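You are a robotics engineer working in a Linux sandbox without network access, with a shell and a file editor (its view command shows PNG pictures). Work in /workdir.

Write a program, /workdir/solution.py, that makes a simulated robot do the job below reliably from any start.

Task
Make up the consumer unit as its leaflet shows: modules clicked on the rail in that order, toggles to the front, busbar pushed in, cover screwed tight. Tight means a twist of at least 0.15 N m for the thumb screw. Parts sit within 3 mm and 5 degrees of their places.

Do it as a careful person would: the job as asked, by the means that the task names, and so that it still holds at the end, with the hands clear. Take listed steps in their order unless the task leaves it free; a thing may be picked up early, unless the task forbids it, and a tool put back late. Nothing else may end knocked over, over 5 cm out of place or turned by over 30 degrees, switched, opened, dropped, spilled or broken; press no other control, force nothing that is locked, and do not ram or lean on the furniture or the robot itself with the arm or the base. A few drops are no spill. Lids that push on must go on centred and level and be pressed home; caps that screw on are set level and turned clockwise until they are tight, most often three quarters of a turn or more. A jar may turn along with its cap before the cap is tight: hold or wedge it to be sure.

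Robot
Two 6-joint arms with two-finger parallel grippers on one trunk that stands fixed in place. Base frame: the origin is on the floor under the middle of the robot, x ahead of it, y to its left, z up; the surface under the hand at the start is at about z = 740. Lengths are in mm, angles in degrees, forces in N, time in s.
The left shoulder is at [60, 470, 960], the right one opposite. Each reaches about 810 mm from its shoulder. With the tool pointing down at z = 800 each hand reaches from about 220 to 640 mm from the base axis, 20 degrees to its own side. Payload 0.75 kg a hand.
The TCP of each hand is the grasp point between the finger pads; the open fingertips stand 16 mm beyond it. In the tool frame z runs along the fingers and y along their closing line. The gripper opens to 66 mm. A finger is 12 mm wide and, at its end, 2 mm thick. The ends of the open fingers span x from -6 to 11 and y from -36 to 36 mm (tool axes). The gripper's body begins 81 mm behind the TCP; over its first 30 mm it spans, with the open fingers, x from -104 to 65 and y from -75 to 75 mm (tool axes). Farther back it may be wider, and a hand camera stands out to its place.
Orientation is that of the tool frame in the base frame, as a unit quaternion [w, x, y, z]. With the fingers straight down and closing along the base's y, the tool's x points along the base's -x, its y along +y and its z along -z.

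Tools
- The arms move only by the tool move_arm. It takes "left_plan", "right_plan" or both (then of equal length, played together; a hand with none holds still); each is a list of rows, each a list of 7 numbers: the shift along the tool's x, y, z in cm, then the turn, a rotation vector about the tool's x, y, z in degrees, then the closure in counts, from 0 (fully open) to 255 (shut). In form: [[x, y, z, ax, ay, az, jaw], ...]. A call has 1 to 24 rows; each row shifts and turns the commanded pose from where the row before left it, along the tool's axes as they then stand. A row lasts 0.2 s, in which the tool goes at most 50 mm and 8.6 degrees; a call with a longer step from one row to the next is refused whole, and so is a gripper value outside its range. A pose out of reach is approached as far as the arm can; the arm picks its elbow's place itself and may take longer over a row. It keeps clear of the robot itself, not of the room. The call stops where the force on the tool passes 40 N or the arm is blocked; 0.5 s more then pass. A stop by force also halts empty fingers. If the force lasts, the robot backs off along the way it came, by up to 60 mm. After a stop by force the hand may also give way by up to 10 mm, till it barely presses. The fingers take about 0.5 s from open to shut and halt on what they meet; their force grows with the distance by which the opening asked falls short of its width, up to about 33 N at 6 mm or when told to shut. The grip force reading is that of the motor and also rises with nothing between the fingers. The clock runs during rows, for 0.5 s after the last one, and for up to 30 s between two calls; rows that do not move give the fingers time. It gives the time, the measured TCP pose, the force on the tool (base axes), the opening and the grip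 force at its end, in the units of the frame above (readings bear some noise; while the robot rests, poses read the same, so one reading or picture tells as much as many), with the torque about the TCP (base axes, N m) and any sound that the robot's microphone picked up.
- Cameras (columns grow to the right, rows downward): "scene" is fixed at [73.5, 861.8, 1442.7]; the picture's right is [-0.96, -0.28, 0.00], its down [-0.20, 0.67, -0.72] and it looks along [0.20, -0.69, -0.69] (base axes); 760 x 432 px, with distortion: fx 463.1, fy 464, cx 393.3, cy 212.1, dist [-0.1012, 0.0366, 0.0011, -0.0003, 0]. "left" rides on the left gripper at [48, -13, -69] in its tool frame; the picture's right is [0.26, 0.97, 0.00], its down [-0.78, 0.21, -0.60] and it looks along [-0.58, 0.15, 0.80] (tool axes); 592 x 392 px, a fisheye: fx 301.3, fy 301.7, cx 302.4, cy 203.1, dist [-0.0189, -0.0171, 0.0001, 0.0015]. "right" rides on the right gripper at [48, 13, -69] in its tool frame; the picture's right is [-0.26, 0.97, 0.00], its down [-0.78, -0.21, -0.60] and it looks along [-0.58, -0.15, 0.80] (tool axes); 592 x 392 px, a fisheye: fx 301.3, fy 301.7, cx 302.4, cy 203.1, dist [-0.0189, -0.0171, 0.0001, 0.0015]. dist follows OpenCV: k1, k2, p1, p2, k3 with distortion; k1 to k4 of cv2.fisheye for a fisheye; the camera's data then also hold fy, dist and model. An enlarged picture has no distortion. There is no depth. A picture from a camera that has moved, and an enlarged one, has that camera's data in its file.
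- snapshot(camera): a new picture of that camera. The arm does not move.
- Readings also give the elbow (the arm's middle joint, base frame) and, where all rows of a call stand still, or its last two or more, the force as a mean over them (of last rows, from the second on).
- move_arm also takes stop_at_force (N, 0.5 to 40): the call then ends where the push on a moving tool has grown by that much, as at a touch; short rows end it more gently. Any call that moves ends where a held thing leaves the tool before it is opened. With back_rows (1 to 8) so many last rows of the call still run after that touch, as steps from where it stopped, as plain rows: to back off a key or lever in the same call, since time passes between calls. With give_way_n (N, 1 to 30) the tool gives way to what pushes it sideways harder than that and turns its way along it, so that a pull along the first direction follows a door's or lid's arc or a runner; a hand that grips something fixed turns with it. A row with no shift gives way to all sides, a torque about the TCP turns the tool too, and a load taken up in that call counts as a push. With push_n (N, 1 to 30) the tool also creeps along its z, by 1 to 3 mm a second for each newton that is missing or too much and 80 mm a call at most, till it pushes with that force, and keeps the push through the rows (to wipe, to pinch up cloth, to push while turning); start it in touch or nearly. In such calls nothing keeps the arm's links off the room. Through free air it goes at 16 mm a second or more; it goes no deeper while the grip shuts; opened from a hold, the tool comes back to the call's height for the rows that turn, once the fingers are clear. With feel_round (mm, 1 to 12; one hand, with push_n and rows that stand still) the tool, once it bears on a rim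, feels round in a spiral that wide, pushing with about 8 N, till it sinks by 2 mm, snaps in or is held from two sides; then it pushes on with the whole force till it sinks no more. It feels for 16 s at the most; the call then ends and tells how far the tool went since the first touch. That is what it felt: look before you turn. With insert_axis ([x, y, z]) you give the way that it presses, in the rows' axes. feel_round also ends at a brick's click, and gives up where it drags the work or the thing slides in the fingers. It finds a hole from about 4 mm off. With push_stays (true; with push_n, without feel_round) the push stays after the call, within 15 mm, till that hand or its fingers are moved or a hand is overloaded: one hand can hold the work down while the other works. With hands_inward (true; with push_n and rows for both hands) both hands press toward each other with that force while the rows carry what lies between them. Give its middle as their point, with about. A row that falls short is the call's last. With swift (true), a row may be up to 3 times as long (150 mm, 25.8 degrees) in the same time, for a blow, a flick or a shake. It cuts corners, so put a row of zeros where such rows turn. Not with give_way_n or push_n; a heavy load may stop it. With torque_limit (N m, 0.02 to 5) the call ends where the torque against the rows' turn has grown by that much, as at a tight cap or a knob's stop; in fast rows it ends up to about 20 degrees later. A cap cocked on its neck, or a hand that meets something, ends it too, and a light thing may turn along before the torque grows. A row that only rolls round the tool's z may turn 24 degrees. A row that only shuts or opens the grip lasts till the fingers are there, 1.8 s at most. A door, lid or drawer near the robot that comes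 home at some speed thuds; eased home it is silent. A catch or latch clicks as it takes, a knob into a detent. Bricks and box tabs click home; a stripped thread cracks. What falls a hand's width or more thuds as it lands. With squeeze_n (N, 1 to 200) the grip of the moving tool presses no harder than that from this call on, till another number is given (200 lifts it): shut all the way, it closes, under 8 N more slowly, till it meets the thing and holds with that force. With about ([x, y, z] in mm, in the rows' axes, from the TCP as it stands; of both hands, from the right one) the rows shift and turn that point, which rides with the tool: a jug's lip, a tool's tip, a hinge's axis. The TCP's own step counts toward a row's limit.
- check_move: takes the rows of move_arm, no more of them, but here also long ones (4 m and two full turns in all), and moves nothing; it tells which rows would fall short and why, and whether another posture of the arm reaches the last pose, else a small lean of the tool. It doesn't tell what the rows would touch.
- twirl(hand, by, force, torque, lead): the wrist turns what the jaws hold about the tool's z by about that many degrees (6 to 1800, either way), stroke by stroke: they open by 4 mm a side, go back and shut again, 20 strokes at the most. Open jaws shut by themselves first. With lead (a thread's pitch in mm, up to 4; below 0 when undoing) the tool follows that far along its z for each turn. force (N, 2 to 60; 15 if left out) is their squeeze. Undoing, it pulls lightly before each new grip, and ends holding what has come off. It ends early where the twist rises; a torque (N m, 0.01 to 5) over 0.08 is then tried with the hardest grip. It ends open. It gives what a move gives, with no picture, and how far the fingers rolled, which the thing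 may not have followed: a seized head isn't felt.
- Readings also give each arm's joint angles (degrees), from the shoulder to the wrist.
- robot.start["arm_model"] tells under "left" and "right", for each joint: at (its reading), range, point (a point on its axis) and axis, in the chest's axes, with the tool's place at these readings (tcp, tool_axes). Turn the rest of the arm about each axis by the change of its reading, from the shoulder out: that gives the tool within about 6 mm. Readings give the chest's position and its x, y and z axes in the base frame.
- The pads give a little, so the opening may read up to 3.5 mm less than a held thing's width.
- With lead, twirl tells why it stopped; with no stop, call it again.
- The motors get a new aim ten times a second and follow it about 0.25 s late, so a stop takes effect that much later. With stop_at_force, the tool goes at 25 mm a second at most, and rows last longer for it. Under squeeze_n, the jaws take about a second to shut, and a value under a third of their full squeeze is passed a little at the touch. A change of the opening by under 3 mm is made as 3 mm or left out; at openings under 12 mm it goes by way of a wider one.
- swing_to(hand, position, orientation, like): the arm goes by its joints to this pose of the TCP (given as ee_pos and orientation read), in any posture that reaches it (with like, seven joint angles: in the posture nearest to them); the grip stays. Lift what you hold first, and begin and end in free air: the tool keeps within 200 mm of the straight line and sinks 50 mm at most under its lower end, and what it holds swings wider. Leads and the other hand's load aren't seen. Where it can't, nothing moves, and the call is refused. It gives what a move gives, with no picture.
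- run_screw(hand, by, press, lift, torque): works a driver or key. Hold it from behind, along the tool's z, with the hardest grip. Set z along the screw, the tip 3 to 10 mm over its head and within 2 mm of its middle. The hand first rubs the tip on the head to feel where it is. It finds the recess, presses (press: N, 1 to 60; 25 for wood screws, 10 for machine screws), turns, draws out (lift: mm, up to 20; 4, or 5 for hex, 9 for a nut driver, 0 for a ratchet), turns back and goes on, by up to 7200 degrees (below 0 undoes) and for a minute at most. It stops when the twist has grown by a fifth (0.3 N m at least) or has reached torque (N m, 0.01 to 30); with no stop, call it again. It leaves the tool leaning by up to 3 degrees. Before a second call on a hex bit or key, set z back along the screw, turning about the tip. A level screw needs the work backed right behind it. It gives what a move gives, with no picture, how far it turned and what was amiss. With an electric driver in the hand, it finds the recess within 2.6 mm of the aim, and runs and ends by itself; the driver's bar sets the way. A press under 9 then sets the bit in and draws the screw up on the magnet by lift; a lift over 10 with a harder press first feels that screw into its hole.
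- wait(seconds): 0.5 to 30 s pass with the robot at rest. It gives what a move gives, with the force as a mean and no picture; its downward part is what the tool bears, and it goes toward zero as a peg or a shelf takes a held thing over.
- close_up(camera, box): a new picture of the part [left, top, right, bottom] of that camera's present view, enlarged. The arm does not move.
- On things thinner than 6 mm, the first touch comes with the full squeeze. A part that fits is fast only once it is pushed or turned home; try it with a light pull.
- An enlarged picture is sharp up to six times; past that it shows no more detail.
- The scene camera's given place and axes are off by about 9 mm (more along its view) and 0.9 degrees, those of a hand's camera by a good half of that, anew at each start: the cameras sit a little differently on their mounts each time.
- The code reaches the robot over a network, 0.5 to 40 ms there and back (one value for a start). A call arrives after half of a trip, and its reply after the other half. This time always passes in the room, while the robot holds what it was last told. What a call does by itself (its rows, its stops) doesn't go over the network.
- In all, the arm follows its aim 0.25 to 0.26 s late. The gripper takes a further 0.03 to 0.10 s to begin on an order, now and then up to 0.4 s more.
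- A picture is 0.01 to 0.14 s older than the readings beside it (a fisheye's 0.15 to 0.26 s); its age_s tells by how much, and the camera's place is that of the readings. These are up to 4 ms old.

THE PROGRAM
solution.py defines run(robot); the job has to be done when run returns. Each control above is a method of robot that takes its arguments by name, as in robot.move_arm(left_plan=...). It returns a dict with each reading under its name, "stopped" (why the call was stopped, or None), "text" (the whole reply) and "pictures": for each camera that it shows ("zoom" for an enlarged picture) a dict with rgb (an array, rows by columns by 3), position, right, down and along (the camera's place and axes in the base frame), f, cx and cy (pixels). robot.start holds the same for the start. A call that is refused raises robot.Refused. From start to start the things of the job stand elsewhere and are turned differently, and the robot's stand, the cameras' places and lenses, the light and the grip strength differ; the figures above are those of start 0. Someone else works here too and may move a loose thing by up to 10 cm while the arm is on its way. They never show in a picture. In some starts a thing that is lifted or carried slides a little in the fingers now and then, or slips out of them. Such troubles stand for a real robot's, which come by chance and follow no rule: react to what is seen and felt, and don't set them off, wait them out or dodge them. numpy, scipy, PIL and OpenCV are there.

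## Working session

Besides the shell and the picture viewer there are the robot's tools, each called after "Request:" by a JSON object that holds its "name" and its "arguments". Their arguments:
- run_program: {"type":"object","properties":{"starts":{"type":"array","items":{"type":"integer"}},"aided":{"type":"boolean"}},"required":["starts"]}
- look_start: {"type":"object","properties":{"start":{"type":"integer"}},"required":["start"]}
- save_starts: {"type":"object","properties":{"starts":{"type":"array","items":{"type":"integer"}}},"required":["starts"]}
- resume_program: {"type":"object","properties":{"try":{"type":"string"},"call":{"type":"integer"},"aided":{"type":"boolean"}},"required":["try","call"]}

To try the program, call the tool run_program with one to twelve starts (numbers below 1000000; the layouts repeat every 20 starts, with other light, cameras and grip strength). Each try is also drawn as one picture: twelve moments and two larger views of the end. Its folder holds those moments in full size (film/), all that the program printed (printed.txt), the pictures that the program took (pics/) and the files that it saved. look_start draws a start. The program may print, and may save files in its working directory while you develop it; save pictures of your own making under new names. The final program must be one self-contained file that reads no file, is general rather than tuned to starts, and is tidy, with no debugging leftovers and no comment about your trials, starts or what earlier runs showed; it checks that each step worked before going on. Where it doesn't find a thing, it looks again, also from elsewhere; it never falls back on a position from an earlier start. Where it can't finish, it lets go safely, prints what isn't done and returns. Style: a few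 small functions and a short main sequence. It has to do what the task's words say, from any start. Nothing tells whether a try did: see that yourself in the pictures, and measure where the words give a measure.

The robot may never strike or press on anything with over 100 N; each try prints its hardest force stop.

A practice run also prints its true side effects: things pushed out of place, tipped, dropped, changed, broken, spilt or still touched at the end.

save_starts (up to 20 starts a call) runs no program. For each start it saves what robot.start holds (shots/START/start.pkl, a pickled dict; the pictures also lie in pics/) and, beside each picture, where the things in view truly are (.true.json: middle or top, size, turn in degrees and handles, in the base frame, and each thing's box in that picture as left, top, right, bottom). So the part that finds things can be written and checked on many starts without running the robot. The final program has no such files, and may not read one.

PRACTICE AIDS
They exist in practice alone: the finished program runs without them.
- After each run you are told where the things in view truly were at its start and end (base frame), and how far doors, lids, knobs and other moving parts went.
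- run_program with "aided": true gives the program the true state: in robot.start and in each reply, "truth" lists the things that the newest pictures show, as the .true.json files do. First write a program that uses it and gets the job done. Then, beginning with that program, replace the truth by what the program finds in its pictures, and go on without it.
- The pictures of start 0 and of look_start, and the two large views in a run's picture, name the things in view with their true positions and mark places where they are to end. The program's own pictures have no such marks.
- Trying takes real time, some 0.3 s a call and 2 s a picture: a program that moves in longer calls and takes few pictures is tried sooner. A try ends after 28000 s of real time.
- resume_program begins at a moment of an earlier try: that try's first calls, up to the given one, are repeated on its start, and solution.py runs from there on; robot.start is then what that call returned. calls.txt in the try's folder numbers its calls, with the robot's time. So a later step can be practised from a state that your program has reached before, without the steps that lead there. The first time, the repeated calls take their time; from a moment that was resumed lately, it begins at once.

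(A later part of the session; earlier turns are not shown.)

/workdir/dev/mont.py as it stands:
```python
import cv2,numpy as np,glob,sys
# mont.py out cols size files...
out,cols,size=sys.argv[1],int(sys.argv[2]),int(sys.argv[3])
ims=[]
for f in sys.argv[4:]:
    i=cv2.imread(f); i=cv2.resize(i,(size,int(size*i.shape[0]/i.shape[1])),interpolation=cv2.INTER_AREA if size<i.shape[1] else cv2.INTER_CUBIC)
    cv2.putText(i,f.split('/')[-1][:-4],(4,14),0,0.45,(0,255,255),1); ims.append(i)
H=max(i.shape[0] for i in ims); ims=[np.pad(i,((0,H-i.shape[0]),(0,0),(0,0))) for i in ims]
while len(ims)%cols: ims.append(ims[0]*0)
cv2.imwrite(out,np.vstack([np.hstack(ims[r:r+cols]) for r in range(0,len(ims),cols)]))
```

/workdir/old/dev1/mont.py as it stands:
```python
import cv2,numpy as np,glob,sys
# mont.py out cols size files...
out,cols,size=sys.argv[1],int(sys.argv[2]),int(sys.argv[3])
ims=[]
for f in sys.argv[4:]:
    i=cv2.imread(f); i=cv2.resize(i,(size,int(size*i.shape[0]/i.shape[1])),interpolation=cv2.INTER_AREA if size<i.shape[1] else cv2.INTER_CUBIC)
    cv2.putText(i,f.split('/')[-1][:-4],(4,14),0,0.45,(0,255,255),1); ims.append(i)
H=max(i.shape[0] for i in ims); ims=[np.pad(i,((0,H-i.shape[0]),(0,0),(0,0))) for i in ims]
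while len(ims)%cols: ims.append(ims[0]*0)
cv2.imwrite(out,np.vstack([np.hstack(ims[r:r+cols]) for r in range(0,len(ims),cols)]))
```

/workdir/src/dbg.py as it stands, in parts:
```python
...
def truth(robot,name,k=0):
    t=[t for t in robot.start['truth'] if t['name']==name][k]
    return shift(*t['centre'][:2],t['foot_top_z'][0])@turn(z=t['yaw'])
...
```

```bash
cd /workdir/runs; cat > ../tmp/s1.py <<'E'
import re,glob,sys,json
import numpy as np
np.set_printoptions(precision=1,suppress=True,linewidth=200)
for d in sorted(glob.glob(sys.argv[1]+'_start*')):
    L=open(d+'/dev.log').read().split('\n')
    T={}
    for l in open(d+'/truth.log'):
        n,k,tr=json.loads(l); T[k+1]=tr
    on=False; print(d); cnt=0
    for i,l in enumerate(L):
        if l.startswith('STEP'): on='stand the' in l; x=85 if 'right' in l else -85
        if on and l.startswith(' off') and 'refind unit' in L[i-1]:
            k=int(L[i-1].split()[-1]); tr=T.get(k) or T.get(k-1)
            off=np.array(re.findall(r'\[([^\]]*)\]',l)[0].split(),float)
            u=[t for t in tr if t['name']=='consumer unit']; c=[t for t in tr if t['name']=='unit cover']
            s=max([t for t in tr if t['name']=='thumb screw'],key=lambda t:t['centre'][2])
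            if not u or off[2]>18: continue
            u=u[0]; a=np.radians(u['yaw']); R=np.array([[np.cos(a),np.sin(a)],[-np.sin(a),np.cos(a)]])
            p=R@(np.array(s['centre'][:2])-u['centre'][:2])-[x,-72]
            cc=R@(np.array(c[0]['centre'][:2])-u['centre'][:2])
            nxt=[np.array(re.findall(r'\[([^\]]*)\]',m)[-2].split(),float)[:3] for m in L[i+1:i+5] if m.startswith((' bear',' press'))]
            cnt+=1
            if cnt<9: print('  x',x,'est',off[:3],'true',np.r_[p,s['foot_top_z'][0]-749-57],'tilt',s['tilt'],'cover',cc,c[0]['yaw']-u['yaw'],c[0]['foot_top_z'],'|',*nxt)
E
python3 ../tmp/s1.py 037
```

```text
037_start21
  x 85 est [ 0.   0.1 15.1] true [ 0. -1. 17.] tilt 1 cover [-1. -1.] 0.0 [771.0, 832.0] | [1.5 1.2 1. ] [-0.3  0.7 -1.5] [0.6 0.7 6.7]
  x -85 est [ 0.2  0.6 15.2] true [ 0.  0. 16.] tilt 1 cover [-1. -1.] 0.0 [771.0, 831.0] | [-0.5 -0.6  2. ] [-0.6 -0.8  1.8] [-1.9 -4.3  6.9]
037_start22
  x 85 est [ 0.3 -0.5 15.1] true [ 0.8  0.5 14. ] tilt 0 cover [0. 1.] 0.0 [771.0, 828.0] | [ 2.1 -0.5  3.3] [ 1.8 -1.1  1.5] [ 2.1 -2.  10. ]
  x 85 est [-1.7  0.  16.1] true [-1.2  1.5 15. ] tilt 0 cover [0. 1.] 0.0 [771.0, 828.0] | [-0.5 -1.7  2.3] [-0.7 -1.6  2.1] [-1.9 -1.9 11. ]
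  x 85 est [ 0.3  2.4 14.7] true [ 0.8  3.5 14. ] tilt 0 cover [0. 1.] 0.0 [771.0, 828.0] | [1.8 1.3 4.1]
  x 85 est [-0.7 -2.  17.8] true [-0.3 -1.5 17. ] tilt 1 cover [0. 1.] 0.0 [771.0, 828.0] |
  x 85 est [-1.1 -0.9 14.7] true [-0.2  0.5 14. ] tilt 1 cover [0. 1.] 0.0 [771.0, 828.0] | [ 0.7 -0.6  1.4] [ 0.7 -0.6  1.4] [ 0.8 -1.9 11.7]
  x 85 est [-0.3  0.4 16.1] true [ 0.8  1.5 15. ] tilt 0 cover [0. 1.] 0.0 [771.0, 828.0] | [-0.7 -1.3  1.9] [-0.6 -1.5  1.7] [-2.8 -2.2  9.9]
  x 85 est [ 0.5  1.9 15.1] true [ 1.8  2.5 15. ] tilt 0 cover [0. 0.] 0.0 [771.0, 828.0] | [ 0.6 -0.1  2.1] [ 0.6 -0.1  1.9] [-0.1 -0.7 10.5]
  x 85 est [-0.9 -1.8 15.2] true [-0.3 -1.5 15. ] tilt 0 cover [0. 1.] 0.0 [771.0, 828.0] | [-0.6 -0.6  7.8]
037_start23
  x 85 est [ 1.2 -1.3 15.5] true [ 1.  0. 15.] tilt 1 cover [0. 0.] 0.0 [771.0, 828.0] | [0.7 0.5 3.1] [ 0.3 -0.8  1.1] [ 0.3 -0.7 10.2]
  x 85 est [ 0.2  0.7 15.7] true [ 0.  2. 15.] tilt 0 cover [0. 1.] 0.0 [771.0, 828.0] | [ 0.1 -0.5  2. ] [ 0.1 -0.5  1.7] [-0.6 -1.8  8.4]
  x 85 est [ 0.6  1.3 14.8] true [ 0.  3. 15.] tilt 0 cover [0. 0.] 0.0 [771.0, 828.0] | [ 1.1 -0.3  1.4] [ 1.1 -0.3  1.1] [ 0.8 -1.2  7.9]
  x 85 est [-0.8 -1.7 16.5] true [-1.  0. 16.] tilt 1 cover [0. 0.] 0.0 [771.0, 828.0] | [ 0.5 -0.8  1.3] [ 0.4 -0.7  1.1] [ 0.3 -0.4  8.8]
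  x 85 est [ 1.8  0.5 16.6] true [ 1.  2. 16.] tilt 0 cover [0. 1.] 0.0 [771.0, 828.0] | [ 0.8 -1.2  1. ] [ 0.9 -1.4  0.9] [-0.6 -3.2  8.4]
  x 85 est [-0.5  1.5 16.1] true [-1.  3. 16.] tilt 0 cover [0. 0.] 0.0 [771.0, 828.0] | [-0.   0.7  1.6] [-0.   0.7  1.6] [1.  0.5 9.1]
  x 85 est [-1.  -0.9 13. ] true [-1.  0. 12.] tilt 1 cover [0. 0.] 0.0 [771.0, 828.0] | [ 0.5 -0.2  1.3] [ 0.5 -0.2  1.2] [-0.2 -1.1  9.5]
  x 85 est [-0.5  1.4 16.4] true [ 0.  3. 16.] tilt 1 cover [ 1. -0.] 0.0 [771.0, 828.0] | [1.1 0.6 2. ] [1.1 0.6 1.9] [ 3.1  1.5 10.8]
037_start26
  x 85 est [-0.7 -1.3 12.7] true [ 1. -1. 14.] tilt 1 cover [ 1. -0.] 0.0 [771.0, 832.0] | [ 0.  -1.1 -0.3] [-0.2 -1.2 -1.2] [ 1.  -0.5  7.6]
  x 85 est [ 1.6  1.3 16.9] true [ 3.  2. 18.] tilt 1 cover [ 1. -0.] 0.0 [771.0, 832.0] | [-0.4 -0.8  0. ] [-0.5 -0.8 -0.3] [-0.7 -0.8  8.1]
  x 85 est [ 0.6  2.5 16.9] true [ 2.  3. 18.] tilt 1 cover [ 1. -0.] 0.0 [771.0, 832.0] | [-0.1 -0.1  0.1] [-0.1 -0.1  0. ] [ 0.5 -0.4  7.6]
  x 85 est [-0.6 -0.2 16.3] true [ 1.  1. 17.] tilt 1 cover [1. 1.] 0.0 [771.0, 832.0] | [-2.4 -1.2 -0.4] [-2.5 -1.3 -0.7] [-1.8 -1.   7.6]
  x 85 est [ 4.   1.1 17.7] true [ 5.  2. 19.] tilt 0 cover [1. 1.] 0.0 [771.0, 831.0] | [ 0.9 -1.4  1.2] [ 0.1 -1.7 -0.3] [-1.2 -2.2  9.1]
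  x 85 est [-0.9  2.3 15.4] true [ 0.  3. 17.] tilt 1 cover [1. 1.] 0.0 [771.0, 831.0] | [-0.2 -1.2  0.4] [-0.4 -0.9 -0.2] [-0.9 -2.6  6.2]
  x 85 est [ 1.   0.1 16. ] true [ 2.3  0.5 17. ] tilt 0 cover [1. 0.] 0.0 [771.0, 831.0] | [-1.  -2.7 -0. ] [-0.9 -2.6 -0.1] [ 1.4 -1.3 10.8]
  x 85 est [ 0.8  2.  15.9] true [ 2.2  2.5 17. ] tilt 1 cover [1. 0.] 0.0 [771.0, 831.0] | [-1.2 -1.4  0.3] [-1.2 -1.5  0.2] [-2.8 -2.7  9.9]
037_start29
  x 85 est [-0.4  0.1 14.6] true [-1.5  1.9 14. ] tilt 1 cover [-1.  1.] 0.0 [771.0, 828.0] | [-0.4 -2.2  1.5] [-0.4 -2.2  1.5] [-1.2 -3.9  9.9]
  x 85 est [ 4.2  1.7 14.3] true [ 2.5  2.  13. ] tilt 1 cover [-0.  1.] 0.0 [771.0, 828.0] | [2.9 0.7 1. ] [2.9 0.5 0.8] [ 1.3 -1.1  8.6]
  x 85 est [-3.5 -4.6 15.8] true [-4.3 -3.2 15. ] tilt 0 cover [-0.  1.] 0.0 [771.0, 828.0] | [ 1.1 -0.8  1.7] [ 1.4 -1.1  1.5] [ 1.6  0.3 10.8]
  x 85 est [ 0.6  0.6 15.4] true [-0.5  1.9 15. ] tilt 0 cover [-0.1  2. ] 0.0 [771.0, 828.0] | [ 1.4 -1.9  1.2] [ 1.3 -1.8  1.1] [ 0.5 -2.5  8.8]
  x 85 est [-0.4  3.1 17.8] true [-1.6  4.9 17. ] tilt 1 cover [-0.1  2. ] 0.0 [771.0, 828.0] | [0.5 2.3 4.7] [0.3 2.4 4.6] [-1.   2.4 11.4]
  x 85 est [ 0.9 -0.2 15.1] true [-0.5  0.9 15. ] tilt 0 cover [-1.1  2. ] 0.0 [771.0, 828.0] | [ 1.4 -1.5  1.4] [ 1.4 -1.6  1.3] [ 0.  -2.8  8.6]
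  x 85 est [ 1.4  0.4 15.7] true [-0.5  1.9 16. ] tilt 1 cover [-1.1  2. ] 0.0 [771.0, 828.0] | [1.4 2.5 4.3] [1.9 0.2 1.5] [2.1 1.6 9.4]
  x 85 est [-1.1  0.8 15.5] true [-2.5  1.8 15. ] tilt 1 cover [-1.  1.] 0.0 [771.0, 828.0] | [2.6 0.6 3. ] [ 2.7 -0.7  0.8] [ 3.9 -0.9  9.8]
037_start30
037_start31
  x 85 est [ 0.4  2.  14.5] true [ 2.  3. 15.] tilt 0 cover [2. 1.] 0.0 [771.0, 831.0] | [1.5 2.4 3.1] [1.4 2.4 2.9] [ 3.   2.9 10.5]
  x 85 est [ 1.   1.1 16.7] true [ 4.  3. 17.] tilt 1 cover [2. 1.] 0.0 [771.0, 831.0] | [ 1.8 -1.1  3.4] [ 1.8 -1.4  2.9] [ 2.2 -2.  13.9]
  x 85 est [-3.3 -1.4 16.4] true [-1.  0. 17.] tilt 0 cover [2. 1.] 0.0 [771.0, 831.0] | [-2.2 -1.4  0.3] [-2.  -1.9 -0.3] [-3.6 -3.4  7.4]
  x 85 est [ 0.5 -0.8 16.7] true [ 3.  0. 17.] tilt 0 cover [2. 1.] 0.0 [771.0, 831.0] | [ 2.5 -0.7  3.5] [ 2.5 -1.   3.1] [ 2.6 -2.3  9.8]
  x 85 est [-1.5 -0.3 16.7] true [ 2.  1. 18.] tilt 0 cover [ 3. -0.] 0.0 [771.0, 831.0] | [-1.9  1.5  2.6] [-2.2  0.1  0.4] [-3.2 -0.5  8.5]
  x 85 est [-0.1 -0.5 14.3] true [ 2.  1. 15.] tilt 0 cover [ 1. -0.] 0.0 [771.0, 831.0] | [-1.5 -0.5 -0.5] [-1.5 -0.5 -0.5] [-1.7 -0.9  4.8]
  x -85 est [-1.  -0.3 14.8] true [ 1.  1. 14.] tilt 1 cover [ 2. -0.] 0.0 [771.0, 831.0] | [-1.7 -0.3  1.4] [-1.7 -0.4  1.3] [-3.7 -2.2  8.5]
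  x -85 est [ 0.1  0.8 16.6] true [ 2.  2. 15.] tilt 0 cover [2. 1.] 0.0 [771.0, 831.0] | [3.1 2.2 5.5]
037_start33
  x 85 est [-1.5 -0.3 13.4] true [-0.4 -0.1 14. ] tilt 1 cover [ 1. -1.] 0.0 [771.0, 830.0] | [-1.   0.  -0.6] [-1.   0.  -0.6] [-1.6 -0.8  7. ]
  x 85 est [ 0.3  1.  17.5] true [ 2.5  1.  19. ] tilt 0 cover [1. 0.] 0.0 [771.0, 830.0] | [-0.2  1.1  0.2] [-0.3  0.9 -0.2] [-2.1 -0.7  6.5]
  x 85 est [ 0.9  2.5 17.5] true [ 0.8  1.4 18. ] tilt 1 cover [ 0.1 -1. ] 0.0 [771.0, 830.0] | [-1.1 -0.3  6.3]
  x 85 est [-0.4 -2.1 17.6] true [ 1.  -1.6 18. ] tilt 4 cover [ 0.1 -1. ] 0.0 [771.0, 830.0] | [ 0.4 -1.2  2.7] [-0.1 -1.6  2. ] [-2.6 -3.8  8.9]
  x 85 est [-1.7  0.5 16.8] true [-1.1  0.3 18. ] tilt 1 cover [ 0.1 -1. ] 0.0 [771.0, 830.0] | [0.8 3.1 3.4] [-0.1  2.3  2.8] [ 0.4  2.  11.3]
  x 85 est [ 0.4 -0.5 14.1] true [ 0.9 -0.6 15. ] tilt 1 cover [ 0.1 -1. ] 0.0 [771.0, 830.0] | [2.9 1.9 2.7] [-0.2  0.   1.1] [ 0.3  1.2 10.2]
  x -85 est [ 0.2  0.5 15.9] true [ 0.6  0.5 16. ] tilt 0 cover [ 0.1 -1. ] 0.0 [771.0, 830.0] | [ 0.3 -0.4  0.3] [ 0.2 -0.4  0.2] [-1.6 -3.7  6.4]
  x -85 est [ 0.5  1.6 16.9] true [ 0.6  1.5 16. ] tilt 0 cover [ 0.1 -1. ] 0.0 [771.0, 830.0] | [4.6 7.7 7.1]
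037_start34
  x 85 est [ 0.1 -1.1 16.3] true [ 1.7 -0.5 15. ] tilt 2 cover [ 1. -0.] 0.0 [771.0, 828.0] | [-1.   0.5  0.9] [-1.   0.5  0.8] [-2.2  0.2  8.2]
  x 85 est [-0.7  1.3 15.9] true [ 0.8  2.5 17. ] tilt 0 cover [ 1. -0.] 0.0 [771.0, 828.0] | [-0.5  0.4  0.3] [-0.5  0.4 -0. ] [-1.5 -1.2  6.8]
  x 85 est [ 2.1  0.6 17.2] true [ 3.8  1.4 18. ] tilt 0 cover [ 1. -0.] 0.0 [771.0, 828.0] | [2.5 1.5 2.6] [1.8 1.1 0.3] [ 2.2  1.3 10. ]
  x 85 est [ 1.6 -0.1 16.7] true [ 2.8  0.5 17. ] tilt 0 cover [ 1. -0.] 0.0 [771.0, 828.0] | [ 0.2 -0.5  0.6] [-0.  -0.5  0. ] [-0.6 -1.7  8.9]
  x 85 est [-0.7  2.  16.9] true [ 0.8  2.5 17. ] tilt 1 cover [ 1. -0.] 0.0 [771.0, 828.0] | [-0.1  0.5  0.9] [0.1 0.1 0.7] [-0.1 -0.5  7.9]
  x 85 est [ 0.4 -0.  17.7] true [ 0.8  0.5 17. ] tilt 1 cover [0. 0.] 0.0 [771.0, 828.0] | [-0.5 -0.   0.6] [-0.5  0.   0. ] [-0.9 -0.3  5. ]
  x -85 est [-2.4  3.4 16.3] true [  9.  -43.7  15. ] tilt 1 cover [-0. -1.] 0.0 [771.0, 828.0] | [0.6 0.8 2.6] [0.9 1.9 1.7] [ 1.1  2.3 10.8]
  x -85 est [-1.   3.7 17.1] true [ 11.  -44.7  15. ] tilt 1 cover [-0. -1.] 0.0 [771.0, 828.0] | [1.  1.1 2.4] [1.5 1.6 1.9] [1.2 1.4 8.2]
037_start38
```

```bash
cd /workdir/runs; for d in 037_start{26,31,33,34}; do echo == $d; awk '/^ cover /,/XXXX/' $d/dev.log | grep -n -E '^( knob|STEP|TROUBLE|TAKE|found screw|  refind screw| stroke|  twist)' -B2 | grep -v -E '^--|CHECK|found (unit|cover)' | cut -c1-130 | sed 's/popsnap//; s/snap//' | awk '!/stroke/ || c++<4' | head -50; done
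```

```text
== 037_start26
1- cover [ 0.43 -0.48  1.05 -0.42 -0.99  0.17]
3:STEP 12 stand the right screw
4:TAKE screw left [447.01  -2.77 749.98   0.    -0.   136.34] tool z [ 0.19 -0.18 -0.97] (22.6, 36, 1.0, True) t 1014.9
5:  refind screw 0.88 [-3.46 -0.88  2.3  -0.02 -0.06  1.83] 124
55- press 8 [-0.36 -0.9  -0.17 -0.23  0.19 -0.4 ] [-1.1, -3.0, 14.2] 
56- bear 0 [-0.27 -1.24  8.81] [-0.93 -2.57  6.19 -0.37  0.59 -0.73] [-0.8, 2.0, -9.1]  1114.0
57:TROUBLE the screw did not catch in its post 1115.8
104- press 8 [-2.68 -1.8   0.46 -0.5   0.21  0.15] [-2.1, 2.7, 10.1] 
105- bear 0 [-2.68 -1.8   9.46] [-3.44 -2.   12.18 -0.23 -0.1   0.19] [3.2, -9.8, -6.0]  1207.2
106:TROUBLE the screw did not catch in its post 1208.6
119- bear 0 [ 2.71  1.91 10.85] [ 1.35  1.94  7.12  0.11 -0.11  0.1 ] [0.3, 2.2, -8.5]  1225.6
121:STEP 13 start the right screw
122-  refind unit 0.82 [-0.59  0.17 -0.97 -0.14  0.13  0.18] 164
123:  refind screw 0.38 [-13.77   0.78  -0.56   0.04  -1.37   1.93] 165
124:TROUBLE the screw part is not where it was 1231.2
125-  refind unit 0.80 [ 0.2  -0.25  0.81 -0.02 -0.02  0.15] 166
126:  refind screw 0.29 [-12.97   0.04  -0.34  -2.13  -2.86  -0.61] 167
127:TROUBLE the screw part is not where it was 1239.6
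129:found screw 0.8 0.93 [444.64  49.5  749.98   0.    -0.   -83.89]
130-  refind unit 0.81 [-0.72 -0.3   2.2  -0.41  0.36 -0.24] 168
131:  refind screw 0.30 [-12.55   2.69   0.87  -0.07  -1.86   2.36] 169
132:TROUBLE the screw part is not where it was 1283.4
133-  refind unit 0.83 [ 0.52 -1.67  0.79 -0.04 -0.21 -0.1 ] 170
134:  refind screw 0.33 [-12.27   1.08  -0.79  -1.28  -6.04   4.32] 171
135:TROUBLE the screw part is not where it was 1291.5
137:found screw 0.72 0.80 [ 446.34   50.34  749.98    0.     -0.   -167.44]
138-  refind unit 0.73 [-0.6   0.31  2.46 -0.39  0.55 -0.03] 172
139:  refind screw 0.31 [-12.15   2.4   -0.08  -0.32  -0.93   1.58] 173
140:TROUBLE the screw part is not where it was 1333.3
141-  refind unit 0.81 [ 1.07 -1.47  0.73 -0.11 -0.41  0.05] 174
142:  refind screw 0.34 [-12.3    1.06  -0.32  -0.08  -5.97   5.51] 175
143:TROUBLE the screw part is not where it was 1340.9
145:found screw 0.8 0.91 [444.58  48.84 749.98   0.     0.    50.17]
146-  refind unit 0.82 [-1.22 -0.88  2.16 -0.42  0.4  -0.11] 176
147:  refind screw 0.32 [-12.27   2.54  -0.6    0.27  -1.9    6.73] 177
148:TROUBLE the screw part is not where it was 1381.0
== 037_start31
1- cover [ 0.36 -1.73 -0.45 -0.44 -0.56 -0.15]
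3:STEP 12 stand the right screw
4:TAKE screw left [463.98  36.86 751.07   0.    -0.   135.31] tool z [ 0.18 -0.18 -0.97] (22.6, 36, 1.0, True) t 907.6
5:  refind screw 0.87 [1.1  1.61 2.51 0.04 0.02 2.24] 122
55- press 8 [-2.21  0.08  0.37 -0.04  0.24 -0.08] [-0.5, -1.6, 9.1] 
56- bear 0 [-2.13 -0.    9.16] [-3.19 -0.46  8.48  0.23  0.15  0.07] [0.3, 1.7, -8.8]  1010.6
57:TROUBLE the screw did not catch in its post 1012.4
70- bear 0 [-1.36 -0.68  8.4 ] [-1.72 -0.95  4.79  0.06  0.5   0.16] [0.9, -3.1, -8.6]  1028.4
72:STEP 13 start the right screw
73-  refind unit 0.82 [-0.93 -0.11 -1.51 -0.09 -0.05 -0.  ] 146
74:  refind screw 0.81 [-0.96  2.07  1.85 -0.36 -0.1  -0.8 ] 147
75: knob [ 82.94 -72.96  56.86   0.09  -0.37  -0.8 ]
76: stroke 0.078 -100.0 21.3 None 
77: stroke 0.101 -100.0 21.4 None 
78:  twist 0.022
80:STEP 14 stand the left screw
81:TAKE screw left [464.98  89.61 751.07   0.     0.   144.59] tool z [-0.  0. -1.] (22.6, 36, 0.0, True) t 1064.8
82:  refind screw 0.85 [0.53 0.97 2.2  0.39 0.13 2.04] 148
117- bear 0 [-1.59 -0.74 11.67] [-3.63 -1.54  8.6  -0.34  0.33 -0.15] [-0.3, -1.4, -10.4]  1136.5
119:STEP 15 tighten the left screw
120-  refind unit 0.89 [-0.44  0.45  0.91 -0.01  0.06 -0.01] 162
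121:  refind screw 0.20 [-13.3    0.15   0.03  -2.65  -6.05   2.29] 163
122:TROUBLE the screw part is not where it was 1141.3
123-  refind unit 0.87 [ 0.59 -0.84  1.21 -0.04 -0.1  -0.16] 164
124:  refind screw 0.22 [-13.37   0.79  -0.86  -2.24  -5.44   2.6 ] 165
125:TROUBLE the screw part is not where it was 1148.7
127-  refind unit 0.87 [ 3.75 -1.55  3.13 -0.59 -0.17  0.49] 166
128:  refind screw 0.22 [-10.93   0.09  -0.96  -2.56  -7.7    5.72] 167
129:TROUBLE the screw part is not where it was 1187.6
130-  refind unit 0.86 [-0.18  0.16 -0.13  0.15 -0.15 -0.04] 168
131:  refind screw 0.21 [-11.04   4.75  -0.66  -1.23  -4.85   0.52] 169
132:TROUBLE the screw part is not where it was 1195.7
134-  refind unit 0.88 [ 1.54 -1.71  2.83 -0.5  -0.26 -0.1 ] 170
135:  refind screw 0.21 [-14.17  -0.02   1.14  -4.88  -3.84   2.93] 171
136:TROUBLE the screw part is not where it was 1232.8
137-  refind unit 0.87 [-0.36  0.49 -0.02  0.04 -0.04 -0.03] 172
138:  refind screw 0.23 [-10.71   3.21  -3.04   6.3   -5.18   0.42] 173
139:TROUBLE the screw part is not where it was 1240.6
141-  refind unit 0.87 [ 1.69 -1.88  3.11 -0.56 -0.19  0.16] 174
142:  refind screw 0.25 [-14.87   3.53   2.44   2.59  -3.77   0.33] 175
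143:TROUBLE the screw part is not where it was 1279.8
== 037_start33
1- cover [ 1.67 -0.55  0.33 -0.91 -0.68  0.47]
3:STEP 12 stand the right screw
4:TAKE screw left [450.94 140.35 751.37   0.    -0.   142.39] tool z [ 0.  0. -1.] (22.6, 36, 0.0, True) t 1055.2
5:  refind screw 0.85 [-0.97 -0.78  3.55  0.25  0.22  0.79] 126
53- press 8 [-0.07  2.34  2.79  0.16  0.01  0.15] [-0.2, 1.1, 3.1] 
54- bear 0 [-0.49  1.67 11.39] [ 0.41  2.03 11.34  0.1   0.02  0.07] [0.3, -1.8, -9.4]  1151.0
55:TROUBLE the screw did not catch in its post 1152.4
82- bear 0 [0.4  0.57 7.88] [-1.84 -1.33  2.69 -0.39  0.7  -0.29] [-1.7, 0.0, -9.4]  1196.3
84:STEP 13 start the right screw
85-  refind unit 0.83 [-1.36  1.79 -1.39  0.18  0.15 -0.05] 154
86:  refind screw 0.79 [ 0.63  0.08  1.64  0.33 -0.23  0.37] 155
87: knob [ 84.89 -71.39  56.65   0.21   0.33   0.38]
88: stroke 0.081 -102.0 21.4 None 
89: stroke 0.106 -101.0 21.4 None 
90:  twist 0.088
92:STEP 14 stand the left screw
93:TAKE screw left [450.68 194.16 751.37   0.     0.   -38.45] tool z [-0.  0. -1.] (22.6, 36, 0.0, True) t 1234.2
94:  refind screw 0.87 [ 0.54 -0.9   2.55  0.08  0.22  0.03] 156
129- bear 0 [-0.03 -0.49 11.41] [-1.63 -4.09  8.29 -0.3   0.34  0.19] [0.0, -0.4, -11.7]  1303.8
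131:STEP 15 tighten the left screw
132-  refind unit 0.79 [-0.58  0.54  0.19 -0.09 -0.18 -0.04] 170
133:  refind screw 0.63 [ 2.71 -2.18  2.51  2.87 -4.65 -1.06] 171
134: knob [-82.94 -69.17  57.48   4.55   3.02  -0.97]
135: stroke 0.120 -102.0 21.4 None 
136:  twist 0.048
137: stroke 0.152 -102.0 21.4 None 
138:  twist 0.063
143:  twist 0.040
145:  twist 0.058
149:  twist 0.325
150-  refind unit 0.66 [-1.15 -0.1  -1.01  0.31  0.61 -0.28] 172
151:  refind screw 0.85 [ 0.97 -0.49 -2.37  0.31 -0.37  1.23] 173
152: knob [-84.54 -71.01  52.63   0.34   0.33   1.23]
154:STEP 16 tighten the right screw
155-  refind unit 0.80 [-0.35 -0.41  1.54 -0.15  0.71  0.29] 174
156:  refind screw 0.80 [ 0.61  0.23  1.15  0.38 -0.81  0.57] 175
157: knob [ 84.74 -71.41  56.16   0.79   0.41   0.58]
164:  twist 0.044
166:  twist 0.099
169:  twist 0.260
170-  refind unit 0.80 [ 1.15  0.77 -1.13 -0.03 -0.78 -0.41] 176
171:  refind screw 0.78 [-0.11 -0.27 -2.34 -0.27  0.28 -0.36] 177
172: knob [ 85.28 -72.1   52.66  -0.27  -0.28  -0.36]
== 037_start34
1- cover [-1.08 -1.67 -1.05  0.14  0.18  0.23]
3:STEP 12 stand the right screw
4:TAKE screw left [496.22  99.42 750.18   0.     0.   -31.95] tool z [-0.  0. -1.] (22.6, 36, 0.0, True) t 1293.1
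5:  refind screw 0.81 [-0.3  -1.36  1.1   0.29  0.3   2.78] 124
55- press 8 [ 0.08  0.09  0.65 -0.1  -0.03 -0.12] [-1.5, -1.3, 17.3] 
56- bear 0 [-0.02 -0.2   9.67] [-0.11 -0.48  7.92 -0.2  -0.02 -0.22] [1.8, -1.6, -6.9]  1398.5
57:TROUBLE the screw did not catch in its post 1400.2
70- bear 0 [-0.48  0.03  9.02] [-0.88 -0.26  4.95  0.1   0.51 -0.26] [-0.1, 0.9, -6.8]  1416.4
72:STEP 13 start the right screw
73-  refind unit 0.81 [-0.36  1.18 -0.21  0.06  0.15  0.  ] 148
74:  refind screw 0.78 [ 0.79  0.07  1.97  0.31 -0.74 -0.15] 149
75: knob [ 84.95 -71.23  56.98   0.74   0.29  -0.14]
76: stroke 0.133 -103.0 21.4 None 
77:  twist 0.037
78: stroke 0.108 -103.0 21.4 None 
79:  twist 0.117
81:STEP 14 stand the left screw
82:TAKE screw left [484.11  14.51 759.68  57.87  73.37  81.74] tool z [-0.07 -0.49 -0.87] (13.5, 26, 9, False) t 1460.9
83:  refind screw 0.70 [-0.13 -0.32  1.64  1.23 -0.37 -1.04] 150
84-  settled [0.17 0.24 1.12 0.26 0.03 0.04]
85:TROUBLE the fingers missed the screw part 1477.6
86:TAKE screw left [483.98  14.19 761.32  59.74  71.76  81.02] tool z [-0.07 -0.47 -0.88] (13.5, 26, 9, False) t 1482.8
87:  refind screw 0.75 [-0.14 -2.51  0.86  0.62  0.27  6.94] 151
91- put down [-314.67  137.     12.2     0.28   90.    179.65] 13.387061053452957
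92- bear 3 [0 0 0] [0.   3.65 7.55 1.21 0.04 0.27] [-8.4, -1.1, 18.8]  1514.8
93:TAKE screw left [ 509.75  491.75  767.92   65.25   73.54 -175.7 ] tool z [-0.03  0.71 -0.71] (22.6, 36, 3.0, True) t 1519.0
94:  refind screw 0.81 [ 2.95 -1.36 -6.66  1.11 -4.52  0.45] 153
124- bear 0 [ 1.63  1.97 10.43] [ 0.44  0.75  7.09 -0.26  0.24 -0.21] [-0.5, -0.5, -8.5] snap 1586.9
126:STEP 15 tighten the left screw
127-  refind unit 0.48 [ 7.11 14.72 -2.16  0.15  0.32  0.6 ] 165
128:TROUBLE the unit part is not where it was 1593.3
130-  refind unit 0.82 [-0.63 -1.4   1.09 -0.04 -0.13 -0.46] 166
131:  refind screw 0.16 [ -9.19  -0.44  -2.15  -2.19 -11.82  -0.23] 167
132:TROUBLE the screw part is not where it was 1633.6
134-  refind unit 0.79 [ 1.85 -1.71  1.4  -0.06 -0.12  0.27] 168
135:  refind screw 0.17 [-10.13  -1.13   0.88  -5.13 -11.22  -0.87] 169
136:TROUBLE the screw part is not where it was 1675.4
137-  refind unit 0.76 [-0.81 -0.2   0.53  0.03  0.23 -0.15] 170
138:  refind screw 0.16 [-9.89 -0.96 -1.07 -2.98 -9.75  0.05] 171
139:TROUBLE the screw part is not where it was 1682.9
141-  refind unit 0.82 [ 1.7  -1.69  1.61 -0.12 -0.13  0.16] 172
142:  refind screw 0.18 [-10.33   0.07  -1.83  -2.73 -11.15  -4.46] 173
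143:TROUBLE the screw part is not where it was 1721.2
144-  refind unit 0.76 [-1.03  0.29 -0.24  0.14  0.1  -0.04] 174
145:  refind screw 0.14 [-1.59  7.25 -0.58 -6.28  1.44  3.31] 175
146:TROUBLE the screw part is not where it was 1729.3
148-  refind unit 0.81 [ 0.3  -1.35  1.78 -0.09 -0.15 -0.17] 176
149:  refind screw 0.17 [-10.17  -0.98  -1.42  -4.45 -10.74  -0.43] 177
150:TROUBLE the screw part is not where it was 1768.8
```

```bash
cd /workdir/runs; python3 ../dev/mont.py ../tmp/m.jpg 4 380 037_start26/ov/16[2-5]_* 037_start31/ov/16[0-3]_* 037_start34/ov/{162,163,165,167}_*; for s in 26:165 31:163 34:167; do python3 - $s <<'E'
import sys,json
s,k=sys.argv[1].split(':')
for l in open(f'037_start{s}/truth.log'):
    n,kk,tr=json.loads(l)
    if int(k)-3<=kk+1<=int(k): print(s,kk+1,[(t['name'][-5:],t['centre'],t['tilt'],t['foot_top_z']) for t in tr if t['name'] in('thumb screw','consumer unit')])
E
done; sed -n '/^ cover /,$p' 037_start26/dev.log | sed -n 108,120p | cut -c1-140;  sed -n '/^ cover /,$p' 037_start31/dev.log | sed -n 108,118p | cut -c1-140
```

```text
26 162 [(' unit', [297.0, 123.0, 779.0], 0, [749.0, 809.0]), ('screw', [443.0, 45.0, 765.0], 0, [751.0, 779.0]), ('screw', [225.0, 36.0, 835.0], 0, [821.0, 849.0])]
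26 162 [(' unit', [297.0, 123.0, 779.0], 0, [749.0, 809.0]), ('screw', [443.0, 45.0, 765.0], 0, [751.0, 779.0]), ('screw', [225.0, 36.0, 835.0], 0, [821.0, 849.0])]
26 164 [(' unit', [297.0, 123.0, 779.0], 0, [749.0, 809.0]), ('screw', [443.0, 45.0, 765.0], 0, [751.0, 779.0]), ('screw', [220.0, 43.0, 821.0], 43, [800.0, 842.0])]
26 165 [(' unit', [297.0, 123.0, 779.0], 0, [749.0, 809.0]), ('screw', [443.0, 45.0, 765.0], 0, [751.0, 779.0]), ('screw', [220.0, 43.0, 821.0], 43, [800.0, 842.0])]
31 160 [(' unit', [304.0, 171.0, 779.0], 0, [749.0, 809.0]), ('screw', [233.0, 254.0, 836.0], 0, [822.0, 851.0]), ('screw', [232.0, 86.0, 819.0], 0, [805.0, 833.0])]
31 160 [(' unit', [304.0, 171.0, 779.0], 0, [749.0, 809.0]), ('screw', [233.0, 254.0, 836.0], 0, [822.0, 851.0]), ('screw', [232.0, 86.0, 819.0], 0, [805.0, 833.0])]
31 162 [(' unit', [304.0, 171.0, 779.0], 0, [749.0, 809.0]), ('screw', [281.0, 261.0, 824.0], 89, [810.0, 838.0]), ('screw', [232.0, 86.0, 819.0], 0, [805.0, 833.0])]
31 163 [(' unit', [304.0, 171.0, 779.0], 0, [749.0, 809.0]), ('screw', [281.0, 261.0, 824.0], 89, [810.0, 838.0]), ('screw', [232.0, 86.0, 819.0], 0, [805.0, 833.0])]
34 165 [(' unit', [356.0, 167.0, 779.0], 0, [749.0, 809.0]), ('screw', [286.0, 81.0, 819.0], 0, [805.0, 833.0]), ('screw', [236.0, 236.0, 763.0], 0, [749.0, 777.0])]
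34 166 [(' unit', [356.0, 167.0, 779.0], 0, [749.0, 809.0]), ('screw', [286.0, 81.0, 819.0], 0, [805.0, 833.0]), ('screw', [236.0, 236.0, 763.0], 0, [749.0, 777.0])]
34 166 [(' unit', [356.0, 167.0, 779.0], 0, [749.0, 809.0]), ('screw', [286.0, 81.0, 819.0], 0, [805.0, 833.0]), ('screw', [236.0, 236.0, 763.0], 0, [749.0, 777.0])]
34 166 [(' unit', [356.0, 167.0, 779.0], 0, [749.0, 809.0]), ('screw', [286.0, 81.0, 819.0], 0, [805.0, 833.0]), ('screw', [236.0, 236.0, 763.0], 0, [749.0, 777.0])]
34 166 [(' unit', [356.0, 167.0, 779.0], 0, [749.0, 809.0]), ('screw', [286.0, 81.0, 819.0], 0, [805.0, 833.0]), ('screw', [236.0, 236.0, 763.0], 0, [749.0, 777.0])]
34 166 [(' unit', [356.0, 167.0, 779.0], 0, [749.0, 809.0]), ('screw', [286.0, 81.0, 819.0], 0, [805.0, 833.0]), ('screw', [236.0, 236.0, 763.0], 0, [749.0, 777.0])]
34 166 [(' unit', [356.0, 167.0, 779.0], 0, [749.0, 809.0]), ('screw', [286.0, 81.0, 819.0], 0, [805.0, 833.0]), ('screw', [236.0, 236.0, 763.0], 0, [749.0, 777.0])]
34 166 [(' unit', [356.0, 167.0, 779.0], 0, [749.0, 809.0]), ('screw', [286.0, 81.0, 819.0], 0, [805.0, 833.0]), ('screw', [236.0, 236.0, 763.0], 0, [749.0, 777.0])]
34 166 [(' unit', [356.0, 167.0, 779.0], 0, [749.0, 809.0]), ('screw', [286.0, 81.0, 819.0], 0, [805.0, 833.0]), ('screw', [236.0, 236.0, 763.0], 0, [749.0, 777.0])]
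34 166 [(' unit', [356.0, 167.0, 779.0], 0, [749.0, 809.0]), ('screw', [286.0, 81.0, 819.0], 0, [805.0, 833.0]), ('screw', [236.0, 236.0, 763.0], 0, [749.0, 777.0])]
34 167 [(' unit', [356.0, 167.0, 779.0], 0, [749.0, 809.0]), ('screw', [286.0, 81.0, 819.0], 0, [805.0, 833.0]), ('screw', [236.0, 236.0, 763.0], 0, [749.0, 777.0])]
  refind unit 0.92 [-0.03  0.55 -0.54 -0.2  -0.07 -0.42] 159
 off [ 0.17  2.34 44.29  0.77 -0.34  0.03]
  held screw 0.91 [ 0.02  0.01 -0.07  0.01  0.02  0.11] w 21.5 160
  refind unit 0.86 [ 1.35  0.35  1.29  0.08 -0.04  0.14] 161
 off [ 1.23 -0.13 23.12  0.17 -0.5  -0.07]
  held screw 0.91 [ 0.05  0.01 -0.   -0.01  0.1   0.08] w 21.5 162
  refind unit 0.82 [ 0.08 -0.7  -0.13 -0.19  0.1  -0.16] 163
 off [-0.21 -0.41 14.14 -0.04  0.42  0.18]
 settled [-0.31 -0.04 12.1  -0.12  0.25  0.11]
 bear 2 [0. 0. 0.] [ 1.65  0.92  2.24  0.06 -0.3   0.11] [-0.2, -2.1, 14.4] popsnap 1221.2
 press 8 [ 1.85  1.7   2.02  0.38 -0.36 -0.16] [-0.4, 2.4, 15.6] popsnap
 bear 0 [ 2.71  1.91 10.85] [ 1.35  1.94  7.12  0.11 -0.11  0.1 ] [0.3, 2.2, -8.5] popsnap 1225.6
CHECKPOINT 13 call 718
 off [ 0.07  0.83 16.64 -0.28  0.53 -0.81]
 settled [ 0.56  1.56 10.95 -0.04 -0.03  0.05]
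 bear 2 [1.2 1.2 0. ] [ 3.09  2.21  5.47  0.08 -0.17 -0.16] [-5.6, 5.2, 20.3] popsnap 1121.2
  held screw 0.88 [ 0.24 -0.01 -0.04  0.03  0.55  0.5 ] w 21.4 160
  refind unit 0.94 [ 0.82 -1.29 -0.18 -0.08 -0.02 -0.05] 161
 off [ 0.2  -0.14 17.76 -0.18  0.12 -0.75]
 settled [-1.54 -0.51 11.14  0.16  0.3  -0.09]
 bear 2 [-1.2 -1.2  0. ] [-1.83 -0.55  2.86  0.05  0.02 -0.28] [1.2, -2.0, 23.8] popsnap 1132.1
 press 8 [-1.83 -0.55  2.86  0.05  0.02 -0.28] [-3.6, 4.9, 19.9] popsnap
 bear 0 [-1.59 -0.74 11.67] [-3.63 -1.54  8.6  -0.34  0.33 -0.15] [-0.3, -1.4, -10.4] popsnap 1136.5
CHECKPOINT 15 call 675
```

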